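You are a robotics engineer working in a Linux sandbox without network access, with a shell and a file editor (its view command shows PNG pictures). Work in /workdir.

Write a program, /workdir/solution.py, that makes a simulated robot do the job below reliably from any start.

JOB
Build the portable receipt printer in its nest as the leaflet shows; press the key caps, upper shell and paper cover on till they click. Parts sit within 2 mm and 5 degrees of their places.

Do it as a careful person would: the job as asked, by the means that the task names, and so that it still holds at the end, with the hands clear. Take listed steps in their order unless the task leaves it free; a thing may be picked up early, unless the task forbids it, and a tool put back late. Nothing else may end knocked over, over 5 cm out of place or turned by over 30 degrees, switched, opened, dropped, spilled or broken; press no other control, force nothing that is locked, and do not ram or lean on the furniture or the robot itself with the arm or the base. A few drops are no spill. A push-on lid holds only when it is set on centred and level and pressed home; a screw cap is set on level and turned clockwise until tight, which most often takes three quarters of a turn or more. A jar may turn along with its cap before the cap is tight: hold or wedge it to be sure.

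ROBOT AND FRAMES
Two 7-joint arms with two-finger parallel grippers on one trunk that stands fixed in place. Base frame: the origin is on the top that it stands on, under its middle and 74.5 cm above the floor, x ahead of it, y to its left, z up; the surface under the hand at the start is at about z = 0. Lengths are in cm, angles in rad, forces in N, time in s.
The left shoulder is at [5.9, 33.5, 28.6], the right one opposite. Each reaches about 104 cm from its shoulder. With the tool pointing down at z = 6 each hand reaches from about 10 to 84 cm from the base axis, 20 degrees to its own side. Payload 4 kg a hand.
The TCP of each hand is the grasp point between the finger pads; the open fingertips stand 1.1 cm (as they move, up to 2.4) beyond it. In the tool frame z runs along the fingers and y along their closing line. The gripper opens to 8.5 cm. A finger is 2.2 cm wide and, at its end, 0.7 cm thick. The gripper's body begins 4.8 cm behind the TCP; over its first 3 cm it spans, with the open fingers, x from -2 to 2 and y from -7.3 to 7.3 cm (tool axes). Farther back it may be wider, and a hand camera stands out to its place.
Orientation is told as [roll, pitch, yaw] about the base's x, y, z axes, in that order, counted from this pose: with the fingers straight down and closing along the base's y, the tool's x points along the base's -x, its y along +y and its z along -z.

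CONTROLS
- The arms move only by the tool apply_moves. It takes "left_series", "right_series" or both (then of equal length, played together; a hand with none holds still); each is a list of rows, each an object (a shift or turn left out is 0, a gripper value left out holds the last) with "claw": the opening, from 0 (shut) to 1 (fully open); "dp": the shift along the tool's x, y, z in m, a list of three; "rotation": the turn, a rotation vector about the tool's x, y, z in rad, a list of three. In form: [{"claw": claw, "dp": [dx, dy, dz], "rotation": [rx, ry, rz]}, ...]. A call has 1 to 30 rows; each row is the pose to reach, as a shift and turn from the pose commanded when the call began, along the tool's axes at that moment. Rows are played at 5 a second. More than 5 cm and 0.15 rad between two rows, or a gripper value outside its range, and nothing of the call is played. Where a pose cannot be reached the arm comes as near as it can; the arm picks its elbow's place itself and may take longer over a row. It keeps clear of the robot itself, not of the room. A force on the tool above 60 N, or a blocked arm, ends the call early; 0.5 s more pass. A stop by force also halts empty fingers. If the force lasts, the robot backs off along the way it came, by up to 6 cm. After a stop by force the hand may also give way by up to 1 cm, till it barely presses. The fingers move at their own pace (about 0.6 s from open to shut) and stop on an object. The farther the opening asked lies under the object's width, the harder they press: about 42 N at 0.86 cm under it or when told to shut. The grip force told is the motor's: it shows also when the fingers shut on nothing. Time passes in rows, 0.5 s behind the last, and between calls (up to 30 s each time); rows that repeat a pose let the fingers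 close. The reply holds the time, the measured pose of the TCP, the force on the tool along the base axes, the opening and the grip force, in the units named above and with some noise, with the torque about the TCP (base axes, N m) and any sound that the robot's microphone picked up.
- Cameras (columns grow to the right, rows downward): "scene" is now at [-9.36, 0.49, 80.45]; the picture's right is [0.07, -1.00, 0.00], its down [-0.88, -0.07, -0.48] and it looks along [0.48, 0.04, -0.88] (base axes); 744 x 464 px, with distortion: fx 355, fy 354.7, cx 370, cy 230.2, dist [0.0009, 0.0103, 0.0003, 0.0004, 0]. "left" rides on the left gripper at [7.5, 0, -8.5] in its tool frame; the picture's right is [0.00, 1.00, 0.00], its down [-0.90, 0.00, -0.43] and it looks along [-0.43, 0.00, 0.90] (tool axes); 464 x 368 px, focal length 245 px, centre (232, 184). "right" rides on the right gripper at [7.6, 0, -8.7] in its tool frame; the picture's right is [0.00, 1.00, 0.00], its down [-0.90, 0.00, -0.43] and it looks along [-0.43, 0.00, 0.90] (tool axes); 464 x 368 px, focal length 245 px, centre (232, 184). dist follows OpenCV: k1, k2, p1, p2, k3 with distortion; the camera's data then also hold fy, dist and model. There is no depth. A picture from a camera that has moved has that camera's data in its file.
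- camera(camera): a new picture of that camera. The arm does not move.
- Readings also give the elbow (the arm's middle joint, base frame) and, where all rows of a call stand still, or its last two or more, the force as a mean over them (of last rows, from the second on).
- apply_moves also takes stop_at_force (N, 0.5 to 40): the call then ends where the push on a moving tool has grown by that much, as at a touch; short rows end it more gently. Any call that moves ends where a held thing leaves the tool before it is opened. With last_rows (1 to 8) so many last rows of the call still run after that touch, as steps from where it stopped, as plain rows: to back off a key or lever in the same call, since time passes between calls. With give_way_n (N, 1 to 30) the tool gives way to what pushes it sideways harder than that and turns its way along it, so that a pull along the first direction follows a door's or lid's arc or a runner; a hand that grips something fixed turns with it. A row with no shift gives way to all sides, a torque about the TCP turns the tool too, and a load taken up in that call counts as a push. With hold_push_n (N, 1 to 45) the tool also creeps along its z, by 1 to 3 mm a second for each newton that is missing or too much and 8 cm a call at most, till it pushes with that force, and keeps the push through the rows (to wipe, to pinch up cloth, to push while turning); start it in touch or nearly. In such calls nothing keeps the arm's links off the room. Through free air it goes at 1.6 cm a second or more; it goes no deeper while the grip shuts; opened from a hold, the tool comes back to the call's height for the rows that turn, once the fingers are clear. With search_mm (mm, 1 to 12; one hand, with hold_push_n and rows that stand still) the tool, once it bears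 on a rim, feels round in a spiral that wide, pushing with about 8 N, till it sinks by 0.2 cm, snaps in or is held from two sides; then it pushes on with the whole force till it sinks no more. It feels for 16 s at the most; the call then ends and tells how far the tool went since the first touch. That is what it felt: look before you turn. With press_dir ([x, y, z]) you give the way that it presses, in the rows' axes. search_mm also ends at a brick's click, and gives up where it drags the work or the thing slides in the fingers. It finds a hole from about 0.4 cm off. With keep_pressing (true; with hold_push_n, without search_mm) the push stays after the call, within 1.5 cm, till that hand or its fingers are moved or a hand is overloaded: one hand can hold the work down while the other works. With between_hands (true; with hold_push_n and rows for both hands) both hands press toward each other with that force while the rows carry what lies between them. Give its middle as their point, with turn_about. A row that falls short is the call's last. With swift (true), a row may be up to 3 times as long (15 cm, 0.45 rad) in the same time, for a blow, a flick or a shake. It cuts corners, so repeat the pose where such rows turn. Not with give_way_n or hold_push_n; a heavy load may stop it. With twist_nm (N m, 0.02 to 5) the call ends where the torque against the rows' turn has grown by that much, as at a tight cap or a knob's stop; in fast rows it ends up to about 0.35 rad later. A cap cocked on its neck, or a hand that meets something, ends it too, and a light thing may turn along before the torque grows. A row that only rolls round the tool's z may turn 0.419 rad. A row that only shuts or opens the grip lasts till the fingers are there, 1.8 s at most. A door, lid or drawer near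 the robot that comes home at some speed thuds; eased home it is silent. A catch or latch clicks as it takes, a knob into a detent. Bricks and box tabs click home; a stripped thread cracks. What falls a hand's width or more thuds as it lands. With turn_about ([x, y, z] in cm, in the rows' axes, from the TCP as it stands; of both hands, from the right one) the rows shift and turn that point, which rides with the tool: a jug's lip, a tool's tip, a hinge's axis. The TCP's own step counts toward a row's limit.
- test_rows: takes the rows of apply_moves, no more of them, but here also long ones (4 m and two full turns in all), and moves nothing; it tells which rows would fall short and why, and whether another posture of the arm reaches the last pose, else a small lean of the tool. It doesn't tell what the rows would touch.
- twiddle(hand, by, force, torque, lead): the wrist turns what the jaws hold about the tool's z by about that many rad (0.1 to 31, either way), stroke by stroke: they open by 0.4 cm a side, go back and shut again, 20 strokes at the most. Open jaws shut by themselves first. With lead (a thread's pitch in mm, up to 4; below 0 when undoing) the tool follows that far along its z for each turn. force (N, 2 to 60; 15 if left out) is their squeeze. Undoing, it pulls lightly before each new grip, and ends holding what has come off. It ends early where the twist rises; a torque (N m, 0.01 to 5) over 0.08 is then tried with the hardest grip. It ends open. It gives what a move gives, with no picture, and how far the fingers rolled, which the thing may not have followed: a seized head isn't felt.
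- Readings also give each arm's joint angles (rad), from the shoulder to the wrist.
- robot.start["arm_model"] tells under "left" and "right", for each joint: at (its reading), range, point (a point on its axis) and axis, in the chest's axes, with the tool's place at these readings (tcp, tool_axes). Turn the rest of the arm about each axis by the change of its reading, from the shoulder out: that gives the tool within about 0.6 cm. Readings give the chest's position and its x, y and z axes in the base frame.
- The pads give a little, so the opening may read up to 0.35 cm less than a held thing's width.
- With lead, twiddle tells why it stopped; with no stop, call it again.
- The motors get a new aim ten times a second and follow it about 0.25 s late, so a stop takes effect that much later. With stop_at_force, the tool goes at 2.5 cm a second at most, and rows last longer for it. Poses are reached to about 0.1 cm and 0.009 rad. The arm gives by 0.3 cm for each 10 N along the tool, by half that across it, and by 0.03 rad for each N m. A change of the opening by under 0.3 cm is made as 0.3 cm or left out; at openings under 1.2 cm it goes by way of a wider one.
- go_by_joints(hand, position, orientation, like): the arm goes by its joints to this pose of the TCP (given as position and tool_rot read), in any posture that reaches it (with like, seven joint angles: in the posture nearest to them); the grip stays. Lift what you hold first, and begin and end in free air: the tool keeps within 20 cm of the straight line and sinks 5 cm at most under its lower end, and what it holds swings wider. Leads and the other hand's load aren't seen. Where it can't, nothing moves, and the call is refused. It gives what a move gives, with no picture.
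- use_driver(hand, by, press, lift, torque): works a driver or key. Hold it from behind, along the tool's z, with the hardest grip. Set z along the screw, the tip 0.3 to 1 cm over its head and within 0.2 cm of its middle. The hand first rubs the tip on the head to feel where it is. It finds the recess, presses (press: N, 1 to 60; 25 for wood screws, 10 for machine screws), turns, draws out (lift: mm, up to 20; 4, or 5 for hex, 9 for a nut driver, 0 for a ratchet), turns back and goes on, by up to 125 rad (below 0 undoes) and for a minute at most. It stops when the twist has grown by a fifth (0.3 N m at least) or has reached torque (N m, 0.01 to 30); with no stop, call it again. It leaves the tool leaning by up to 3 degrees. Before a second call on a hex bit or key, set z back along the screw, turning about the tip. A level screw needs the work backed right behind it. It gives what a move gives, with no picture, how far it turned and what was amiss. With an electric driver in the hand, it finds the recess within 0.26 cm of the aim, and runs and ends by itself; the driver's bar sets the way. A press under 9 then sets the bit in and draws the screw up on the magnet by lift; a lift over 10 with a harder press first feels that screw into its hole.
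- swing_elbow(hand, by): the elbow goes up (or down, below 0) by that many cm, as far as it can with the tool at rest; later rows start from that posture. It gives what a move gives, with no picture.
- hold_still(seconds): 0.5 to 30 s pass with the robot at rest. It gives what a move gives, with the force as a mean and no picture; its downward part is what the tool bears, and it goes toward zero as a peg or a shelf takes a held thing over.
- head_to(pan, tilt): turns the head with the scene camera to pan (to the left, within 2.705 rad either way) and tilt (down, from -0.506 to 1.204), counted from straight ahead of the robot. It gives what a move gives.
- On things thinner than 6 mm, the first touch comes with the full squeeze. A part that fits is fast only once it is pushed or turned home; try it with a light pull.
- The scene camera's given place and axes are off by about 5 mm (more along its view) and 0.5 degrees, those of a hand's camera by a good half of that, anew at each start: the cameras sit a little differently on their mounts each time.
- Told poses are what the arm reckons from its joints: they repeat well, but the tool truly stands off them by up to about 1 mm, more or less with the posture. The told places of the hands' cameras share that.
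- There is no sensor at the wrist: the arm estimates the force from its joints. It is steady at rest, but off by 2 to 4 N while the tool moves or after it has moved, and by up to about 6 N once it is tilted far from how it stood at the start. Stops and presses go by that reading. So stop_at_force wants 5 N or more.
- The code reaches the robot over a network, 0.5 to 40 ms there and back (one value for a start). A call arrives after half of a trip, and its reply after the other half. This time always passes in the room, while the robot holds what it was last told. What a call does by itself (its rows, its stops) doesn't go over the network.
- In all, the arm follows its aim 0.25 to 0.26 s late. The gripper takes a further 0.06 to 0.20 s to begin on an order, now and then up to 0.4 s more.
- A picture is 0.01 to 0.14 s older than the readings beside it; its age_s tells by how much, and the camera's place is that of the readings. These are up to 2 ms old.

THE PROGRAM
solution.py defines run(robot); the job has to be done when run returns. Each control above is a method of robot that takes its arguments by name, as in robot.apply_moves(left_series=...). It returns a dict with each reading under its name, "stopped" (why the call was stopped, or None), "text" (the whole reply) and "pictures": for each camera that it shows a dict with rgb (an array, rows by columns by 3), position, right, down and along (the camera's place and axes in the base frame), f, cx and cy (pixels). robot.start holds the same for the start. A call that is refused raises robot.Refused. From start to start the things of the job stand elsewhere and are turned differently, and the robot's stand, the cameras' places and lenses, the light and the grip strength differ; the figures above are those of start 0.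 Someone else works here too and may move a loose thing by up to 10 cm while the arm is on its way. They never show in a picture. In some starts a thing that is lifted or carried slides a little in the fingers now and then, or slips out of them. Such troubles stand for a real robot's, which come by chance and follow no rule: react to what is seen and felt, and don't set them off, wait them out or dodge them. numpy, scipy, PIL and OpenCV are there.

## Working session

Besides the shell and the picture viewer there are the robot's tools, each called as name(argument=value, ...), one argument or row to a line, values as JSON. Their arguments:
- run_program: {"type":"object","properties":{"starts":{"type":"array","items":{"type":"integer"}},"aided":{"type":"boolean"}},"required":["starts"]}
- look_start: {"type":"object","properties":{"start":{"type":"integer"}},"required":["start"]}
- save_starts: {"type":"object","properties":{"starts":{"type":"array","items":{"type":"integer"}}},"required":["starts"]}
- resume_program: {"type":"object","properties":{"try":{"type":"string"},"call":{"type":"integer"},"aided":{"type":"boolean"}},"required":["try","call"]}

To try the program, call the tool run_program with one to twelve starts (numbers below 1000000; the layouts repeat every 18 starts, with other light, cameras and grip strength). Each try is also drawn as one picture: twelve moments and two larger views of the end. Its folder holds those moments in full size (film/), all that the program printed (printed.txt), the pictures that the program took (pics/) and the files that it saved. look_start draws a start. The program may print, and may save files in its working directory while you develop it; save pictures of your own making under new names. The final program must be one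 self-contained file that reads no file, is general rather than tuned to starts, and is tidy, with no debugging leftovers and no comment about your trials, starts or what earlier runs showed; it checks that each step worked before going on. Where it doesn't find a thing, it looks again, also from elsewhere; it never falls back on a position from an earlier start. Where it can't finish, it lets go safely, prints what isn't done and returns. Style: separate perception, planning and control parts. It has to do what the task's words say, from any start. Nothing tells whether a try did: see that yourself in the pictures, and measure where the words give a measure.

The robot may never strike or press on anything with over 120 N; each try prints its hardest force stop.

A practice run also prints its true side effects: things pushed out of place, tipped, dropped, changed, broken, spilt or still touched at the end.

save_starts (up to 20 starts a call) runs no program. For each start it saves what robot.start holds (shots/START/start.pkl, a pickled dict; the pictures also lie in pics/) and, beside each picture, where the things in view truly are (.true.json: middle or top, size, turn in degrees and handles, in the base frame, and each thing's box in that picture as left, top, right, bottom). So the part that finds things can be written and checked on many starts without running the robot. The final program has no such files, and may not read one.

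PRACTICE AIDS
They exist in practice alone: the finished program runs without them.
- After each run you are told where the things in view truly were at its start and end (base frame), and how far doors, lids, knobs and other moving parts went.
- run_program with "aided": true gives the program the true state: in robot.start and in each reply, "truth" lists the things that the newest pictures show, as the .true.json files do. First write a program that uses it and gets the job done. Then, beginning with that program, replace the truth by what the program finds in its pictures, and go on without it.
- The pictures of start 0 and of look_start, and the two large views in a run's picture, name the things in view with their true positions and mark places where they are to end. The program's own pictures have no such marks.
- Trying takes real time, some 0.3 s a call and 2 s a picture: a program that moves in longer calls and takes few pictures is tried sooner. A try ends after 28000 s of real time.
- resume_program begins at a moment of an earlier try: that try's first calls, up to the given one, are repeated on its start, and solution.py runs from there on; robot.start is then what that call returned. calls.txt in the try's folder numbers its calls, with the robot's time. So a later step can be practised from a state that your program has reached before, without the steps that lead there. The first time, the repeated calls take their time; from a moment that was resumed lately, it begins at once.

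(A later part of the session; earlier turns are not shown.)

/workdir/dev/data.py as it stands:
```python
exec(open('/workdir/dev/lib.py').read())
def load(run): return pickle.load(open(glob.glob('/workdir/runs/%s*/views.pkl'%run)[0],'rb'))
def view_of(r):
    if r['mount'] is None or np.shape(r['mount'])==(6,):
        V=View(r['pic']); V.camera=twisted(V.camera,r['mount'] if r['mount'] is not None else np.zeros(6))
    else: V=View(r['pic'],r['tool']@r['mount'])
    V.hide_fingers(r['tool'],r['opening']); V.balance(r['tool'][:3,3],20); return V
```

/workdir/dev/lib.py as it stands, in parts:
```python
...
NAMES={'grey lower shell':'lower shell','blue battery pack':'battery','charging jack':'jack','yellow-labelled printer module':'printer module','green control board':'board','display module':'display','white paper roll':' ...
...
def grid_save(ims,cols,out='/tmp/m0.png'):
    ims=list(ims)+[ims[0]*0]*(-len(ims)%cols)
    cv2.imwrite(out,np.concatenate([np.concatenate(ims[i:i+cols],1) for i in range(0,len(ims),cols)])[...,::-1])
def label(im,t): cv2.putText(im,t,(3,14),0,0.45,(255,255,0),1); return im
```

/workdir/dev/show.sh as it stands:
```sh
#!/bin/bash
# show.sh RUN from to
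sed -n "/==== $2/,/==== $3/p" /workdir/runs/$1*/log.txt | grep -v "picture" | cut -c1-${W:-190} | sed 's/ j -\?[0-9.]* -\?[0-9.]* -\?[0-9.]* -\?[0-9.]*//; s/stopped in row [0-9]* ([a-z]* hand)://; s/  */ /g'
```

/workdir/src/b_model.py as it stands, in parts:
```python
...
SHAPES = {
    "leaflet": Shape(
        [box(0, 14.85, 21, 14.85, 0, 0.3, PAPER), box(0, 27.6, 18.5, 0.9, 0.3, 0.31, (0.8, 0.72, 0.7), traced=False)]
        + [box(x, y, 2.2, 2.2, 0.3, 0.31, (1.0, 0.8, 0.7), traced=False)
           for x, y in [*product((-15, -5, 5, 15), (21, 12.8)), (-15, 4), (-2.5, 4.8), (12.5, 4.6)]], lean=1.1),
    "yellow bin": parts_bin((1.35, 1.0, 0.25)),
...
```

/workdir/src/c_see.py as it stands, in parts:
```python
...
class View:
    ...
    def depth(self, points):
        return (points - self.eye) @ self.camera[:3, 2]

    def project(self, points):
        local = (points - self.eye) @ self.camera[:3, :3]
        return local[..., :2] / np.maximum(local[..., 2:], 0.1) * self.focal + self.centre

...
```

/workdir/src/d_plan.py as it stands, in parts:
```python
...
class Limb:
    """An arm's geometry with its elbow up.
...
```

```bash
cd /workdir && W=170 dev/show.sh 025_start167 "upper shell" "roll" | tail -75; tail -12 runs/025_start167/log.txt | cut -c1-200
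```

```text
 [447] 764.1 r n3 [11.43, 19.79, 10.83] yaw 1.04 F [0.9, 0.8, -1.0] o 8.48 
 ANY upper shell q0.79 n383 tilt 5 z 3.46 10s vs truth [ 0.03 -0.04 -0.06] 0.0 tilt 5
next_part upper shell
approach upper shell 
park left 
 [450] 781.3 r n30 [6.01, 12.35, 11.94] yaw -2.97 F [2.6, 1.0, -0.1] o 8.48 
 [451] 784.6 r n14 [8.62, 23.26, 13.01] yaw 1.58 F [0.3, -0.1, -2.4] o 8.48 
 fit nest q0.64 n81 [ 0.06 -0.03 -0. ] [ 0. -0. -0.] | guess 
 fit lower shell q0.47 n26 [ 0. -0.01 -0. ] [ 0. -0. -0.1] vs truth [ 0.06 0.06 -0.26] 0.5 | guess [ 0.05 0.06 -0.26] 0.6
park left 
 [454] 786.5 r n2 [9.72, 22.71, 11.34] yaw 1.47 F [1.4, -0.2, -0.9] o 8.48 
take upper shell right cost 13.1 grip [0. 4.64 2.05 1.57 4.66] open 6.5 tilt 0.39 final True
 [455] 787.9 r n2 [9.78, 22.69, 10.79] yaw 1.47 F [1.9, 0.2, 0.1] o 6.48 
 [456] 789.6 r n6 stop_=8 [9.77, 22.69, 8.2] yaw 1.47 F [1.7, 0.4, -0.2] o 6.48 
 [457] 791.6 r n2 [9.72, 22.65, 8.39] yaw 1.47 F [1.2, -0.3, 0.6] o 4.68 
 [458] 792.9 r n4 [9.78, 22.72, 12.33] yaw 1.47 F [0.8, -1.6, -1.6] o 4.68 
insert upper shell right cost 13.1 grip [0. 4.64 2.05 1.57 4.66] open 6.5 tilt 0.39 final True
park left 
 [460] 794.4 r n4 [20.61, 23.31, 12.21] yaw 1.58 F [0.6, 0.2, -1.7] o 4.68 
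 fit upper shell q0.66 n102 [-0.01 -0.04 0.02] [ 0.1 0.6 -0.1] vs truth [-0.02 0.06 0.04] 0.4 tilt 1 | guess [-0.06 0.06 0.03] 0.6 tilt 1
 [462] 797.0 r n10 [9.76, 22.94, 9.39] yaw 1.55 F [15.2, -6.9, 2.4] o 4.72 
 [463] 798.5 r n19 stop_=6 [9.7, 22.97, 9.36] yaw 1.55 F [0.1, 0.0, 0.6] o 3.6 FORCE 
 TROUBLE in insert the upper shell slipped out of the fingers
free_hands 
find upper shell
view_of [14.41 23.66 0. ]
park left 
 [465] 802.3 r n14 [18.42, 23.63, 14.91] yaw 3.14 F [1.3, 0.5, -0.6] o 8.52 
 best upper shell q0.28 n71 [13.92 21.78 -0. ] vs truth [-0.38 -1.12 -3.61] 3.1 tilt 8
 best upper shell q0.15 n59 [13.99 23.56 -0. ] vs truth [-0.31 0.66 -3.61] 6.0 tilt 8
examine upper shell [14.41 23.66 0. ] 
park left 
 [468] 807.1 r n5 [17.92, 21.63, 10.77] yaw 2.62 F [1.7, 1.3, -0.3] o 8.52 
park left 
 [471] 808.6 r n5 [18.44, 23.65, 18.29] yaw -3.14 F [0.6, 0.4, -0.2] o 8.52 
park left 
 [474] 815.4 r n30 [12.89, 19.94, 11.15] yaw 0.92 F [2.1, 0.1, 1.0] o 8.52 
 [475] 816.3 r n2 [12.41, 20.25, 10.76] yaw 1.05 F [0.9, -0.8, 0.0] o 8.52 
 ANY upper shell q0.81 n376 tilt 8 z 3.57 9s vs truth [ 0.05 -0.04 -0.05] 0.5 tilt 8
next_part upper shell
approach upper shell 
park left 
 [478] 833.0 r n30 [5.96, 14.63, 12.97] yaw -2.98 F [1.9, 0.1, -1.0] o 8.52 
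 [479] 836.3 r n14 [8.63, 23.3, 13.05] yaw 1.58 F [1.7, 0.5, -0.7] o 8.52 
 fit nest q0.65 n85 [-0.06 0.02 -0.01] [-0. -0. 0.1] | guess 
 fit lower shell q0.48 n25 [-0.03 0.01 -0. ] [ 0. -0. -0.] vs truth [-0.07 0.08 -0.26] 0.7 | guess [-0.07 0.1 -0.26] 0.7
park left 
 [482] 844.0 r n30 [18.4, 4.5, 13.56] yaw -0.98 F [0.2, -1.4, 0.6] o 8.52 
 [483] 848.3 r n19 [9.95, 22.33, 11.4] yaw 1.40 F [1.8, 0.6, -0.7] o 8.52 
take upper shell right cost 13.6 grip [0. 4.64 2.05 1.57 4.66] open 6.5 tilt 0.44 final True
 [484] 849.8 r n2 [9.93, 22.39, 10.95] yaw 1.40 F [1.4, 0.8, -0.4] o 6.52 
 [485] 851.5 r n6 stop_=8 [9.95, 22.39, 8.42] yaw 1.40 F [2.2, 1.1, -0.6] o 6.52 
 [486] 852.8 r n2 [9.92, 22.4, 8.45] yaw 1.40 F [1.5, 1.3, 0.3] o 4.68 
 [487] 854.3 r n5 [10.0, 22.41, 12.54] yaw 1.40 F [0.9, 0.7, -3.3] o 4.68 
insert upper shell right cost 13.6 grip [0. 4.64 2.05 1.57 4.66] open 6.5 tilt 0.44 final True
park left 
 [489] 861.2 r n30 [22.8, -2.53, 12.59] yaw -2.58 F [3.5, -1.0, 0.4] o 4.68 
 [490] 865.1 r n17 [20.68, 23.36, 12.59] yaw 1.58 F [0.2, 0.0, -0.8] o 4.68 
 fit upper shell q0.65 n103 [-0.01 -0.05 -0.04] [-0.3 0.2 -0. ] vs truth [0.04 0.04 0.03] 0.4 | guess [-0. 0.04 0.08] 0.4
 [492] 867.8 r n10 [8.54, 23.02, 9.25] yaw 1.58 F [1.5, -4.2, 1.1] o 4.68 
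 [493] 870.9 r n15 stop_=6 [8.55, 23.04, 7.37] yaw 1.58 F [0.9, -3.2, 1.6] o 4.68 FORCE 
 lowered True [ 0.06 0.05 -0.33] [-0.1 0.3 -0.2]
 [494] 873.0 r n5 [8.62, 23.23, 10.36] yaw 1.58 F [1.3, 0.1, -1.3] o 8.48 
press_home right upper shell
 [495] 874.4 r n4 [12.53, 23.13, 8.38] yaw 1.58 F [2.2, 0.2, -0.7] o 0.0 
 [496] 876.3 r n6 stop_=6 [12.5, 23.16, 7.39] yaw 1.58 F [1.7, 0.0, 0.2] o 0.0 FORCE 
 [497] 878.0 r n6 hold_=20 press=[0.3466525451080711, 0.0037519644359566284, 0.9379861063645705] [12.5, 23.2, 7.21] yaw 1.58 F [0.5, -6.9, 19.3] o 0.0
 [498] 879.7 r n6 hold_=30 press=[0.35227423327509, 0.0018717923994936716, 0.9358949518849116] [12.52, 23.24, 7.17] yaw 1.58 F [-0.5, -9.9, 29.7] o 0.0
 [499] 881.4 r n6 hold_=42 press=[0.34852783777316104, -0.001874595609646673, 0.9372965550926056] [12.51, 23.25, 7.09] yaw 1.58 F [-1.4, -15.1, 43.5] o 0.0 j 1.6 0.7 0.3
 [500] 882.5 r n3 [12.45, 23.16, 7.49] yaw 1.58 F [0.9, -0.1, -0.3] o 0.0 
 [501] 884.0 r n2 [12.47, 23.13, 7.52] yaw 1.58 F [0.8, 0.0, 0.3] o 8.52 
 fit nest q0.61 n76 [-0.03 0.14 -0.01] [-0. 0. -0.1] | guess 
 fit upper shell q0.79 n122 [-0.06 -0.1 0.02] [-0.1 -0.1 0.4] vs truth [-0. -0.1 0.01] -0.0 | guess [-0.11 -0.03 -0.01] -0.5
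 confirmed upper shell True [-0.06 -0.1 0. ] [0. 0. 0.4]
==== roll at call 502
  [571] 1003.0 r n9 stop_=6 [8.57, 23.22, 7.83] yaw 1.59 F [1.0, 0.8, -0.3] o 5.2 j 0.9 1.0 -1.1 2.2 stopped in row 7 (right hand): FORCE 
  [572] 1009.7 r n2 hold_=16 press=[0.34852783777316104, -0.0, 0.93729842968884] searc=3 [8.52, 23.17, 7.26] yaw 1.57 F [0.3, 0.1, 0.8] o 5.2 j 0.9 1.0 -1.0 2.1 stopped in row 2 (right hand): it sank 
      lowered True [0.04 0.02 0.03] [ 0.5 -0.5  0.7]
  [573] 1011.6 r n5  [8.51, 23.14, 10.3] yaw 1.57 F [0.8, 0.1, -1.6] o 8.52 j 0.9 0.9 -1.1 2.2  
  [574] picture right #118
      fit nest q0.70 n159 [-0.01 -0.06  0.01] [-0.1 -0.2  0.1]  | guess 
      fit cover q0.63 n26 [ 0.07  0.07 -0.01] [-0.  -0.7 -1.1] vs truth [ 0.01 -0.02 -0.08] -0.3 tilt 1 | guess [ 0.09 -0.08 -0.07] 0.8 tilt 1
      confirmed cover True [0.07 0.07 0.  ] [ 0.   0.  -1.1]
withdraw [13.16 23.97 -0.  ]
park right 
  [576] 1016.3 r n16  [26.64, -18.88, 10.43] yaw -0.40 F [0.6, 1.9, 0.2] o 8.52 j -0.2 0.4 -1.0 1.4  
END seated 11 clock 1016.3 pics 120 cpu 214
```

View /workdir/runs/025_start167/film.png

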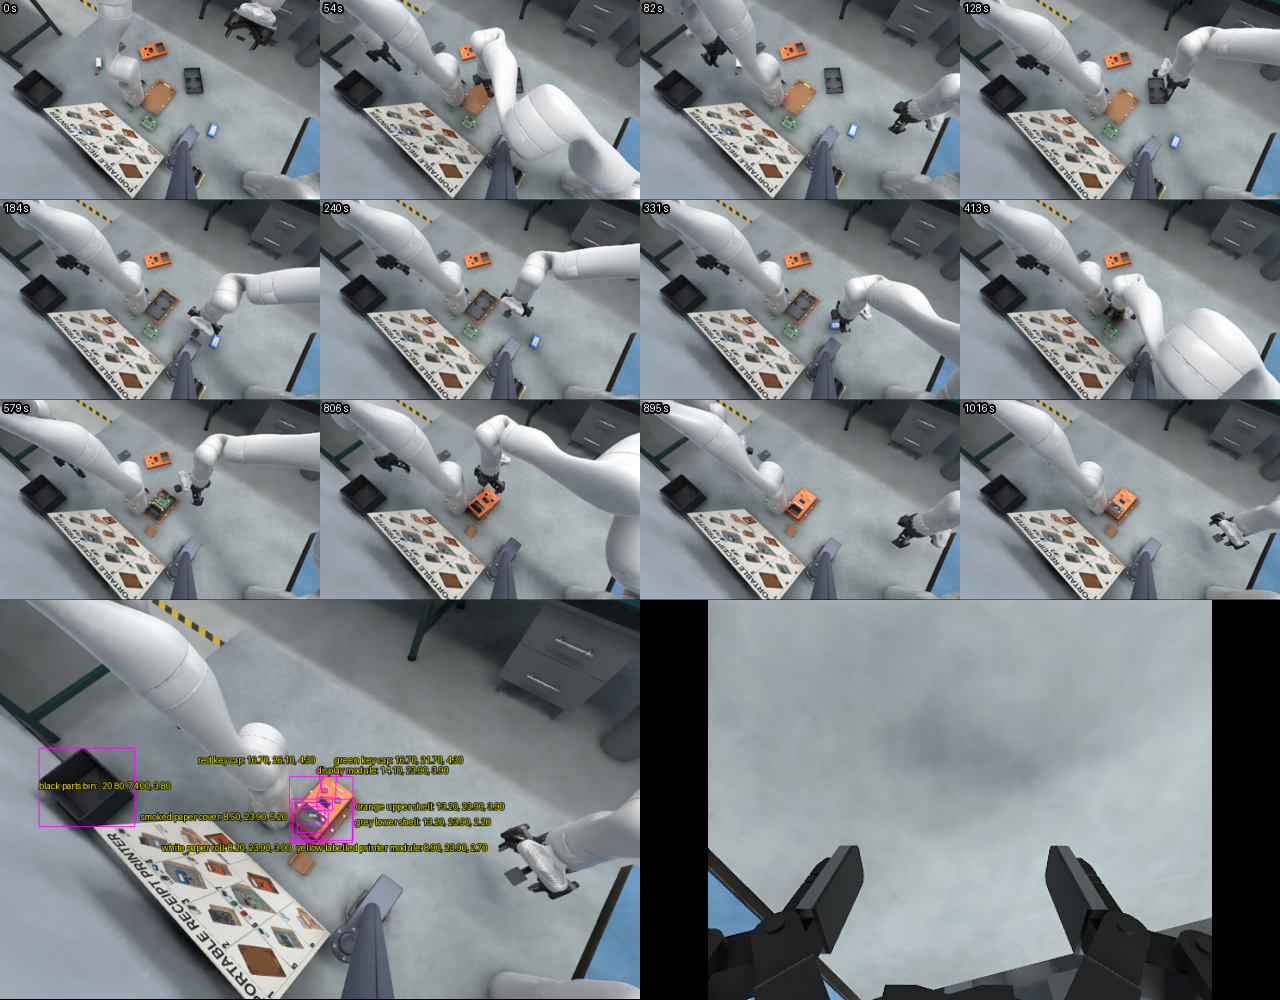

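```bash
cd /workdir && ls runs/025_start167 runs/025_start167/film; sed -n '/==== upper shell/,/==== roll/p' runs/025_start167/log.txt | grep -E '^\s+\[(42[0-9]|43[0-9]|500)\]' | cut -c1-330; grep -E '^\s+\[[0-9]+\] [0-9.]+ l ' runs/025_start167/log.txt | tail -4 | cut -c1-200
```

```text
runs/025_start167:
calls.txt
film
film.png
log.txt
pics
printed.txt
solution.py
state_163.pkl
state_210.pkl
state_231.pkl
state_265.pkl
state_300.pkl
state_337.pkl
state_374.pkl
state_502.pkl
state_536.pkl
state_57.pkl
state_78.pkl
views.pkl

runs/025_start167/film:
00_0s.png
01_54s.png
02_82s.png
03_128s.png
04_184s.png
05_240s.png
06_331s.png
07_413s.png
08_579s.png
09_806s.png
10_895s.png
11_1016s.png
  [420] 725.8 r n7  [19.48, 2.25, 9.02] yaw 2.36 F [0.8, 0.4, -0.4] o 8.52 j 0.6 0.5 -0.4 -1.5  
  [421] picture right #91
  [422] 728.5 r n3  [19.57, 2.26, 6.93] yaw 2.37 F [1.5, -0.3, 0.2] o 6.52 j 0.6 0.6 -0.4 -1.4  
  [423] picture right #92
  [424] 730.2 r n5 stop_=8 [19.6, 2.31, 4.42] yaw 2.37 F [0.9, -0.2, -0.1] o 6.52 j 0.6 0.7 -0.4 -1.4  
  [425] 731.3 r n2  [19.59, 2.26, 4.51] yaw 2.37 F [0.8, -1.3, 1.3] o 4.68 j 0.6 0.7 -0.4 -1.4  
  [426] 732.8 r n5  [19.59, 2.18, 11.15] yaw 2.37 F [1.8, 0.4, -1.8] o 4.68 j 0.6 0.5 -0.4 -1.5  
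  [428] 735.6 r n11  [20.56, 23.43, 11.15] yaw 1.58 F [1.7, 0.4, -1.7] o 4.68 j 1.3 0.7 0.1 -2.5  
  [429] picture right #93
  [430] 738.2 r n10  [9.33, 23.0, 9.39] yaw 1.56 F [8.6, -4.2, 1.7] o 4.72 j 1.7 0.6 0.2 -2.7  
  [431] 739.9 r n18 stop_=6 [9.13, 22.91, 9.04] yaw 1.57 F [2.1, -2.8, 0.4] o 4.72 j 1.7 0.6 0.2 -2.7 stopped in row 6 (right hand): FORCE 
  [432] 742.2 r n2 hold_=8 press=[0.33254417088887966, 0.004715418758302642, 0.9430758926161571] searc=3 [8.85, 22.7, 8.52] yaw 1.55 F [0.0, -1.0, 1.2] o 3.52 j 1.7 0.7 0.2 -2.7 stopped in row 2 (right hand): the held thing left the tool the right tool went since the first touch: [-0.39, -0.04, -0.38]
  [433] 743.3 r n3  [8.93, 22.67, 11.48] yaw 1.55 F [0.5, 0.8, -1.0] o 3.84 j 1.7 0.6 0.3 -2.8  
  [435] 745.3 l n6  [-1.28, 64.14, 12.99] yaw -2.57 F [0.2, 0.7, 0.9] o 8.48 j -2.2 0.4 -0.6 0.9  
  [437] 749.3 r n14  [17.48, 23.33, 15.01] yaw 3.14 F [0.3, 1.3, -1.1] o 8.48 j 1.3 0.8 -0.1 -1.4  
  [438] picture right #94
  [500] 882.5 r n3  [12.45, 23.16, 7.49] yaw 1.58 F [0.9, -0.1, -0.3] o 0.0 j 1.6 0.7 0.3 -2.4  
  [550] 963.7 l n9 stop_=6 [19.18, 9.02, 2.05] yaw -0.00 F [-0.6, 0.6, 2.5] o 7.0 j 0.5 0.8 -0.8 0.7 stopped in row 8 (left hand): FORCE 
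  [551] 966.7 l n7  [19.24, 8.96, 8.96] yaw -0.00 F [-1.3, 2.2, 0.1] o 8.52 j 0.3 0.6 -1.1 1.1  
  [553] 973.6 l n18  [17.36, 62.76, 13.03] yaw 2.28 F [1.5, -0.3, 1.1] o 8.52 j -1.8 0.4 -0.8 1.6  
  [558] 979.0 l n4  [8.14, 64.82, 12.99] yaw 2.57 F [0.3, -0.2, 0.3] o 8.52 j -2.1 0.4 -0.7 1.7  
```

```bash
cd /workdir && cat > /tmp/t11.py <<'EOF'
exec(open('/workdir/dev/data.py').read())
R=load('025_start167')
last=None
for k,r in enumerate(R):
    t={NAMES.get(x['name']):x for x in r['truth'] or []}
    s=' | '.join('%s %s %s'%(n,t[n]['centre'],t[n]['yaw']) for n in('lower shell','upper shell','nest') if n in t and abs(t[n]['centre'][1]-24)<2)
    if s and s!=last: print(k,r['step'],s)
    last=s or last
print([x for x in R[-1]['truth']][:2])
print(R[-1]['things']['nest'], R[-1]['things']['upper shell'])
S=pickle.load(open('/workdir/runs/025_start167/state_57.pkl','rb')); print(Limb(S['start'],'left').shoulder)
ims=[cv2.resize(R[k]['pic']['rgb'],None,fx=1.4,fy=1.4) for k in (93,len(R)-1,len(R)-12,97)]
grid_save(ims,2)
EOF
python3 /tmp/t11.py
```

```text
18 lower shell lower shell [13.2, 24.0, 2.2] 90.0
93 upper shell lower shell [13.2, 24.0, 2.2] 90.0 | upper shell [25.2, 24.2, 7.9] 90.0
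94 upper shell lower shell [13.2, 24.0, 2.2] 90.0 | upper shell [14.1, 23.2, 4.8] 86.0
97 upper shell lower shell [13.2, 24.0, 2.2] 90.0 | upper shell [14.1, 23.3, 4.8] 86.0
99 upper shell lower shell [13.2, 24.0, 2.2] 90.0 | upper shell [25.3, 24.1, 8.9] 90.0
100 upper shell lower shell [13.3, 23.9, 2.2] 90.0 | upper shell [14.3, 22.9, 4.9] 82.0
105 upper shell lower shell [13.3, 23.9, 2.2] 90.0 | upper shell [25.3, 24.1, 9.3] 90.0
106 upper shell lower shell [13.2, 24.0, 2.2] 90.0 | upper shell [13.2, 24.0, 3.9] 91.0
107 roll lower shell [13.2, 24.0, 2.2] 90.0 | upper shell [13.2, 23.9, 3.9] 90.0
110 roll lower shell [13.2, 23.9, 2.2] 90.0 | upper shell [13.2, 23.9, 3.9] 90.0
[{'name': 'grey lower shell', 'centre': [13.2, 23.9, 2.2], 'size': [8.8, 15.0, 2.8], 'yaw': 90.0, 'tilt': 1, 'foot_top_z': [0.8, 3.7]}, {'name': 'blue battery pack', 'centre': [15.3, 23.9, 2.0], 'size': [6.7, 3.7, 1.9], 'yaw': -90.0, 'tilt': 1, 'foot_top_z': [1.1, 3.0]}]
[[-0.002 -1.     0.    13.104]
 [ 1.    -0.002  0.    23.98 ]
 [ 0.     0.     1.    -0.   ]
 [ 0.     0.     0.     1.   ]] [[-0.013 -1.     0.    13.173]
 [ 1.    -0.013  0.    23.888]
 [ 0.     0.     1.     2.6  ]
 [ 0.     0.     0.     1.   ]]
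[ 6.027 32.979 28.57 ]
```

View /tmp/m0.png

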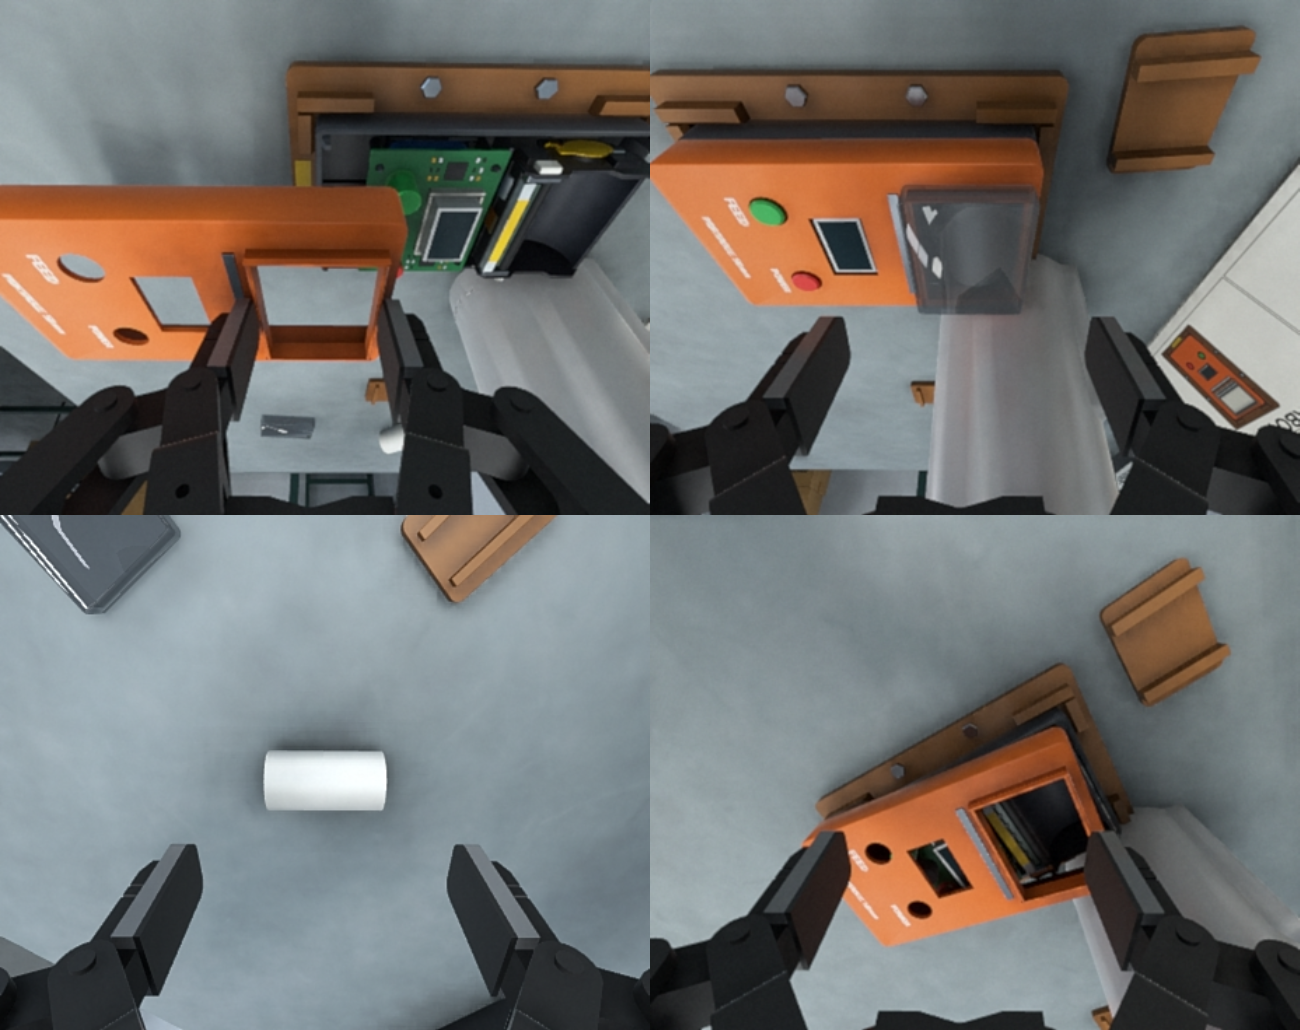

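```bash
cd /workdir && cat > dev/anyset.py <<'EOF'
exec(open('/workdir/dev/data.py').read())
def cases(pattern):
    out=[]
    for d in sorted(glob.glob('/workdir/runs/%s*'%pattern)):
        try: R=pickle.load(open(d+'/views.pkl','rb'))
        except Exception: continue
        for k,r in enumerate(R):
            if 'any' in r: out.append((d.split('/')[-1].replace('start','')+'#%d'%k,[R[i] for i in r['any'][1]],r['any']))
    return out
def crop(view,c,half,size=200,gamma=0.8):
    u,w=view.project(np.array(c,float)); k=size/(2*half*view.focal[0]/view.depth(np.array(c,float)))
    M=np.array([[k,0,size/2-k*u],[0,k,size/2-k*w]])
    return cv2.warpAffine((255*(view.rgb.clip(0,255)/255.)**gamma).astype(np.uint8),M,(size,size),flags=cv2.INTER_CUBIC)
EOF
cat > /tmp/t12.py <<'EOF'
exec(open('/workdir/dev/anyset.py').read())
ims=[]
for tag,recs,a in cases('025'):
    if 'cap' in a[0] and tag[4:] in sys.argv[1:] or (len(sys.argv)==1 and 'cap' in a[0]):
        print(tag,a[0],a[8]['centre'],a[8].get('tilt'),round(a[7],2))
        if len(ims)<54: ims+=[label(crop(view_of(r),a[8]['centre'],1.6,140),tag[4:]+' t%s'%a[8].get('tilt')) for r in (recs*3)[:3]]
grid_save(ims,9)
EOF
python3 /tmp/t12.py
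```

```text
025_0#64 red cap [27.8, -4.1, 1.5] 90 0.65
025_0#68 red cap [27.9, -4.0, 1.5] 90 0.59
025_10#70 green cap [28.2, 6.2, 1.5] 90 0.59
025_10#74 green cap [28.3, 6.1, 1.5] 90 0.56
025_2#52 red cap [20.7, -6.4, 0.7] 90 0.76
025_2#56 red cap [22.9, -11.9, 0.7] 90 0.83
025_2#60 red cap [22.8, -10.9, 0.6] 180 0.93
025_4#89 red cap [27.9, -10.7, 0.7] 90 0.77
025_4#93 red cap [22.2, -11.1, 0.7] 90 0.79
025_4#97 red cap [31.8, 13.2, 0.6] 0 0.9
025_9#53 red cap [28.2, 1.9, 0.7] 90 0.74
025_9#57 red cap [32.0, 22.0, 0.7] 90 0.76
025_9#61 red cap [32.1, 22.2, 0.7] 90 0.76
025_9#65 red cap [31.9, 23.0, 0.6] 180 0.93
025_9#72 red cap [23.7, 2.2, 0.7] 90 0.4
025_9#75 red cap [23.7, 2.2, 0.7] 90 0.78
025_9#79 red cap [31.7, 22.0, 0.7] 90 0.75
025_9#83 red cap [31.8, 22.6, 0.8] 135 0.71
025_9#87 red cap [31.9, 22.0, 0.7] 90 0.78
025_9#91 red cap [31.5, 22.0, 0.7] 90 0.76
025_9#95 red cap [31.9, 24.5, 0.7] 90 0.77
025_9#99 red cap [31.8, 22.8, 0.6] 180 0.92
```

View /tmp/m0.png

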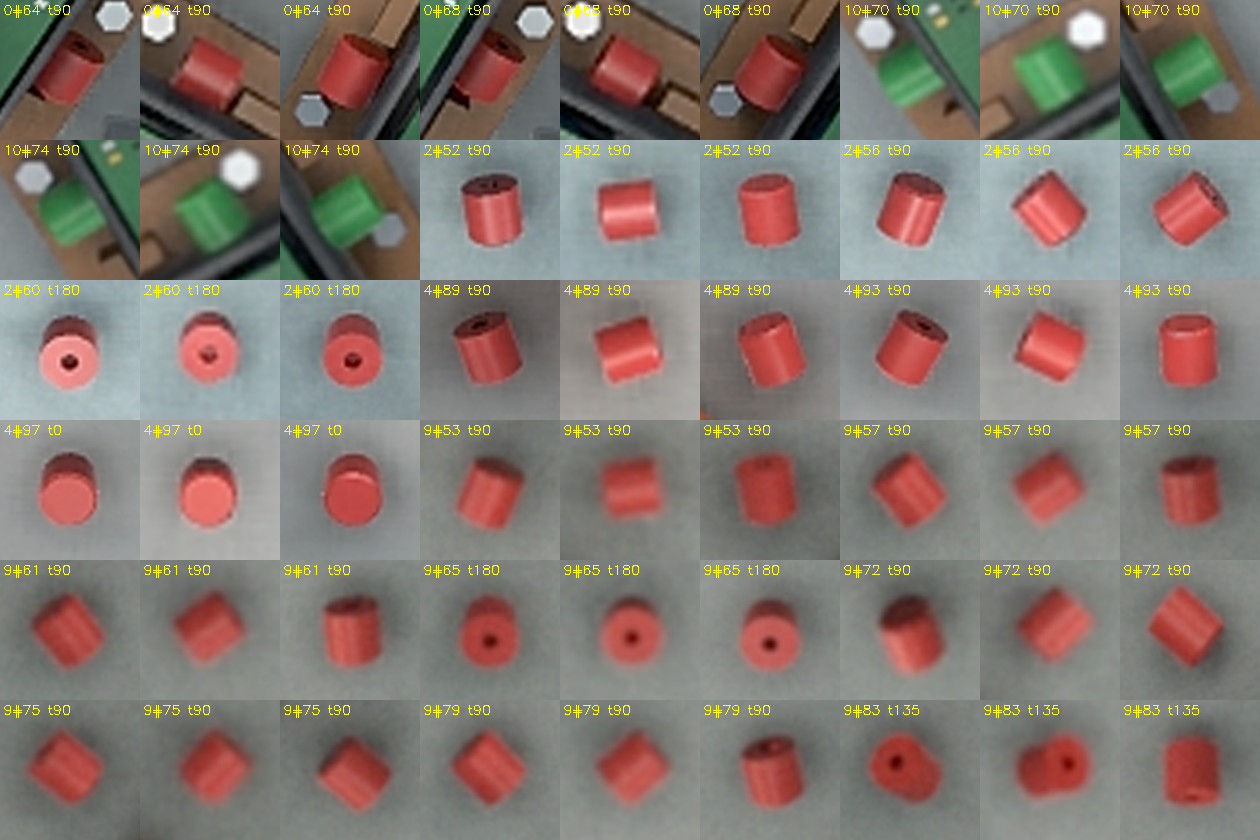

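```bash
cd /workdir && W=150 dev/show.sh 025_start9 "red cap" "green cap" | grep -vE "^park|fit |best |view_of|^find|^next|^approach|^examine" | awk '/^take/{p=12} /ANY|TROUBLE/{print; next} p>0{print; p--}' | sed -n '14,100p' | cut -c1-130
```

```text
 ANY red cap q0.74 n59 tilt 91 z 0.67 2s vs truth [-0.01 -0.07 -0.03] 0.0 tilt 90
take red cap left cost 10.7 grip [0. 0. 0. 0. 1.28] open 2.3 tilt 0.00 final False
 [236] 362.7 l n5 [28.15, 1.85, 5.06] yaw 0.70 F [-0.8, -0.4, 0.0] o 2.31 
 [237] 364.2 l n5 stop_=8 [28.22, 1.84, 2.61] yaw 0.70 F [0.5, 0.1, 1.2] o 2.31 
 [238] 365.4 l n2 [28.22, 1.84, 2.61] yaw 0.70 F [0.6, 0.1, 1.2] o 1.29 
 [239] 367.1 l n6 [28.15, 1.86, 9.24] yaw 0.70 F [-1.4, 0.1, -0.5] o 1.29 
set_down left
 [241] 374.9 l n30 [31.89, 23.75, 9.22] yaw -1.61 F [0.5, 1.8, 0.5] o 1.29 
 [242] 375.7 l n1 [31.91, 23.78, 9.23] yaw -1.61 F [1.1, 2.0, 0.1] o 1.29 
 [243] 377.4 l n6 [31.86, 23.76, 3.88] yaw -1.61 F [0.8, 1.9, 0.7] o 1.29 
 [244] 379.6 l n9 stop_=6 [31.88, 23.81, 2.54] yaw -1.61 F [1.5, 1.4, 1.7] o 1.29 FORCE 
 [245] 382.4 l n7 [31.88, 23.78, 9.01] yaw -1.60 F [1.8, 1.9, -0.8] o 8.5 
 [247] 387.3 l n21 [31.89, 22.92, 15.01] yaw 2.10 F [-0.5, 0.3, -0.8] o 8.5 
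 ANY red cap q0.76 n62 tilt 88 z 0.58 2s vs truth [ 0.03 -0.01 -0.09] 0.0 tilt 90
take red cap left cost 8.7 grip [0. 0. 0. 0. 1.28] open 3.1 tilt 0.00 final False
 [260] 404.8 l n5 [32.06, 21.98, 5.11] yaw -1.44 F [-0.3, 0.1, 0.3] o 3.11 
 [261] 406.6 l n6 stop_=8 [32.06, 22.02, 2.55] yaw -1.44 F [-0.6, 0.3, 1.3] o 3.11 
 [262] 407.9 l n2 [32.05, 22.02, 2.55] yaw -1.44 F [-0.8, 0.3, -0.4] o 1.29 
 [263] 409.6 l n6 [32.05, 21.99, 9.35] yaw -1.44 F [-0.2, -0.4, -0.8] o 1.29 
set_down left
 [265] 412.9 l n7 [31.96, 23.8, 9.28] yaw -1.66 F [1.9, 1.4, 1.4] o 1.29 
 [266] 414.6 l n6 [31.95, 23.77, 3.85] yaw -1.66 F [0.6, 0.9, 0.5] o 1.29 
 [267] 416.8 l n9 stop_=6 [31.99, 23.85, 2.56] yaw -1.66 F [2.1, 1.5, 2.3] o 1.29 FORCE 
 [268] 419.8 l n7 [31.96, 23.83, 8.98] yaw -1.66 F [1.0, 2.4, -0.1] o 8.5 
 [270] 424.7 l n21 [31.84, 22.88, 14.97] yaw 2.09 F [-1.3, 0.5, 0.4] o 8.5 
 [273] 427.6 l n9 [32.11, 22.14, 9.45] yaw 1.05 F [-1.6, 0.2, 0.5] o 8.5 
 ANY red cap q0.76 n62 tilt 92 z 0.65 2s vs truth [ 0.06 -0.02 -0.06] 0.0 tilt 90
take red cap left cost 6.1 grip [0. 0. 0. 0. 1.28] open 3.1 tilt 0.70 final False
 [283] 443.8 l n5 [32.07, 22.8, 5.2] yaw -1.45 F [0.9, 1.8, 0.0] o 3.08 
 [284] 445.4 l n5 stop_=8 [32.03, 22.86, 2.74] yaw -1.45 F [1.6, 1.4, 1.4] o 3.08 
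 [285] 446.5 l n2 [32.03, 22.86, 2.74] yaw -1.45 F [1.6, 1.3, 1.4] o 1.29 
 [286] 448.0 l n5 [32.05, 22.87, 9.49] yaw -1.45 F [1.3, 1.6, -0.7] o 1.29 
set_down left
 [288] 455.7 l n29 [32.15, 25.01, 9.46] yaw 1.44 F [1.0, 1.5, 1.0] o 1.29 
 [289] 457.4 l n6 [32.14, 24.99, 3.74] yaw 1.44 F [1.8, 1.2, 0.9] o 1.29 
 [290] 459.4 l n8 stop_=6 [32.14, 24.95, 2.49] yaw 1.44 F [2.0, 1.4, 2.1] o 1.29 FORCE 
 [291] 462.2 l n7 [32.08, 24.91, 9.0] yaw 1.44 F [1.6, 1.4, -0.1] o 8.47 
 [293] 465.3 l n12 [31.8, 22.91, 14.99] yaw 2.62 F [1.1, 0.3, -0.9] o 8.47 
 [296] 469.0 l n13 [31.85, 22.95, 9.47] yaw 1.05 F [-0.8, 1.1, 0.2] o 8.47 
 ANY red cap q0.93 n55 tilt 1 z 0.09 2s vs truth [ 0.01 -0.04 0.08] 0.0 tilt 180
take red cap left cost 1.3 grip [0. 0. 0.45 0. 1.3 ] open 3.1 tilt 0.00 final True
 [310] 485.5 l n5 [31.83, 22.94, 5.31] yaw -1.57 F [-0.1, -0.1, -0.2] o 3.11 
 [312] 487.2 l n5 stop_=8 [31.97, 22.91, 2.86] yaw -1.57 F [-0.5, -0.1, 0.2] o 3.11 
 [313] 488.5 l n2 [31.98, 22.91, 2.86] yaw -1.57 F [-0.4, 0.1, 0.1] o 1.33 
 [314] 490.2 l n6 [31.92, 22.87, 9.45] yaw -1.57 F [0.0, -0.2, 0.0] o 1.33 
insert red cap left cost 1.3 grip [0. 0. 0.45 0. 1.3 ] open 3.1 tilt 0.00 final True
 [316] 493.3 l n12 [28.2, 2.84, 9.43] yaw -1.58 F [0.0, -0.7, 0.0] o 1.33 
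 [317] 495.4 l n8 [28.34, 8.83, 7.4] yaw -1.58 F [0.4, -0.5, 0.2] o 1.33 
 [318] 497.6 l n9 stop_=6 [28.34, 8.75, 6.59] yaw -1.58 F [-0.6, -0.2, 0.5] o 1.33 FORCE 
 [319] 499.4 l n6 hold_=12 press=[0.0019999986666669333, 0.001999994666670933, 0.9999960000053333] [28.36, 8.75, 6.52] yaw -1.58 F
 [320] 516.1 l n2 hold_=16 press=[0.004999979166692708, -0.001999973666735683, 0.9999855000517082] searc=3 [28.63, 8.68, 6.54] yaw
 lowered False [-0.1 0.34 -0.06] [-0. 0.3 1.1]
 TROUBLE in insert the red cap slipped out of the fingers
 ANY red cap q0.40 n35 tilt 83 z 2.91 3s vs truth [4.54 6.45 2.29] 0.0 tilt 90
 ANY red cap q0.78 n62 tilt 90 z 0.66 2s vs truth [-0.05 -0.12 -0.05] 0.0 tilt 90
take red cap left cost 9.0 grip [0. 0. 0. 0. 1.28] open 3.1 tilt 0.00 final False
 [349] 556.9 l n5 [23.59, 2.07, 5.1] yaw -1.74 F [-0.3, 1.1, 0.2] o 3.04 
 [350] 558.6 l n6 stop_=8 [23.66, 2.05, 2.58] yaw -1.74 F [-0.1, 0.5, 0.4] o 3.04 
 [351] 560.0 l n2 [23.69, 2.04, 2.58] yaw -1.74 F [-0.8, -0.3, -0.3] o 1.33 
 [352] 561.7 l n6 [23.66, 2.06, 9.25] yaw -1.74 F [0.2, -1.1, -1.1] o 1.33 
set_down left
 [354] 569.4 l n27 [31.88, 23.9, 9.26] yaw 1.55 F [1.9, 1.3, 1.4] o 1.29 
 [355] 571.4 l n7 [31.88, 23.89, 3.78] yaw 1.55 F [2.1, 2.9, 0.1] o 1.29 
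 [356] 573.5 l n9 stop_=6 [31.94, 23.92, 2.47] yaw 1.55 F [1.6, 1.2, 1.5] o 1.29 FORCE 
 [357] 576.3 l n7 [31.85, 23.97, 8.98] yaw 1.55 F [0.9, 1.3, 0.9] o 8.5 
 [359] 579.2 l n11 [31.78, 22.99, 15.02] yaw 2.62 F [0.5, 0.7, -0.4] o 8.5 
 [362] 582.9 l n13 [31.74, 22.93, 9.52] yaw 1.04 F [0.6, -0.4, 0.1] o 8.5 
 ANY red cap q0.75 n62 tilt 91 z 0.60 2s vs truth [ 0.04 -0.07 -0.11] 0.0 tilt 90
take red cap left cost 8.9 grip [0. 0. 0. 0. 1.28] open 3.1 tilt 0.00 final False
 [372] 598.0 l n5 [31.73, 21.92, 5.01] yaw -1.37 F [-1.1, 0.8, 1.1] o 3.08 
 [373] 599.5 l n5 stop_=8 [31.75, 21.92, 2.51] yaw -1.37 F [-1.0, 0.1, 0.4] o 3.08 
 [374] 600.9 l n2 [31.75, 21.92, 2.52] yaw -1.36 F [-0.7, 0.0, 0.7] o 1.29 
 [375] 602.6 l n6 [31.66, 21.92, 9.21] yaw -1.36 F [-1.0, -0.6, -1.3] o 1.29 
set_down left
 [377] 609.8 l n27 [31.75, 23.92, 9.28] yaw 1.63 F [1.2, 1.5, 0.4] o 1.29 
 [378] 611.5 l n6 [31.8, 23.92, 3.79] yaw 1.63 F [2.3, 2.3, 0.8] o 1.29 
 [379] 613.7 l n9 stop_=6 [31.81, 23.87, 2.48] yaw 1.63 F [1.6, 0.9, 1.4] o 1.29 FORCE 
 [380] 616.5 l n7 [31.82, 23.89, 8.92] yaw 1.62 F [2.5, 1.8, 0.0] o 8.5 
 [382] 619.4 l n11 [31.84, 22.9, 15.05] yaw 2.62 F [0.3, 0.8, 0.0] o 8.5 
 [385] 623.2 l n13 [31.87, 22.93, 9.48] yaw 1.05 F [0.7, -0.4, 0.0] o 8.5 
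 ANY red cap q0.71 n49 tilt 135 z 1.20 2s vs truth [ 0.07 -0.05 -0.01] 0.0 tilt 135
take red cap left cost 9.2 grip [0. 0. 0. 0. 1.28] open 3.1 tilt 0.70 final False
 [395] 638.7 l n5 [31.91, 23.22, 5.35] yaw -1.58 F [1.0, 1.5, 0.8] o 3.04 
 [396] 640.2 l n5 stop_=8 [31.88, 23.22, 2.86] yaw -1.58 F [0.6, 0.7, 1.2] o 3.04 
 [397] 641.6 l n2 [31.87, 23.21, 2.86] yaw -1.58 F [1.0, 1.8, 0.9] o 1.29 
 [398] 643.1 l n5 [31.87, 23.29, 9.6] yaw -1.58 F [2.3, 1.0, -0.8] o 1.29 
set_down left
```

```bash
cd /workdir && cat > /tmp/t12.py <<'EOF'
exec(open('/workdir/dev/anyset.py').read())
ims=[]
for tag,recs,a in cases('025'):
    if tag[4:] in sys.argv[2:] or a[0] in sys.argv[2:]:
        print(tag,a[0],a[8]['centre'],a[8].get('tilt'),round(a[7],2))
        if np.linalg.norm(np.array(a[8]['centre'])-a[2])>12: continue
        ims+=[label(crop(view_of(r),a[8]['centre'],SHAPES[a[0]].radius*1.3+0.3,int(sys.argv[1])),tag[4:]+' t%s'%a[8].get('tilt')) for r in (recs*3)[:3]]
grid_save(ims,1260//int(sys.argv[1]))
EOF
python3 /tmp/t12.py 140 display jack
```

```text
025_1#29 jack [20.2, 11.7, 0.7] 90 0.32
025_1#34 jack [20.2, 11.7, 0.7] 90 0.72
025_1#38 jack [32.0, 22.7, 0.6] 0 0.81
025_1#76 display [33.6, 20.7, 0.6] 0 0.91
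025_10#25 jack [17.5, 0.9, 0.6] 0 0.81
025_11#59 display [48.8, 5.6, 0.6] 0 0.89
025_167#24 jack [15.1, 2.3, 0.6] 180 0.59
025_167#28 jack [18.9, 9.4, 1.1] 90 0.54
025_167#32 jack [19.3, 8.9, 0.6] 0 0.85
025_188#57 display [31.3, -6.3, 1.0] 25 0.32
025_188#62 display [31.3, -6.3, 1.0] 25 0.14
025_2#25 jack [19.7, 3.8, 0.6] 0 0.84
025_4#112 display [31.5, 9.8, 0.6] 180 0.93
025_6#55 display [28.6, -9.0, 0.6] 0 0.89
```

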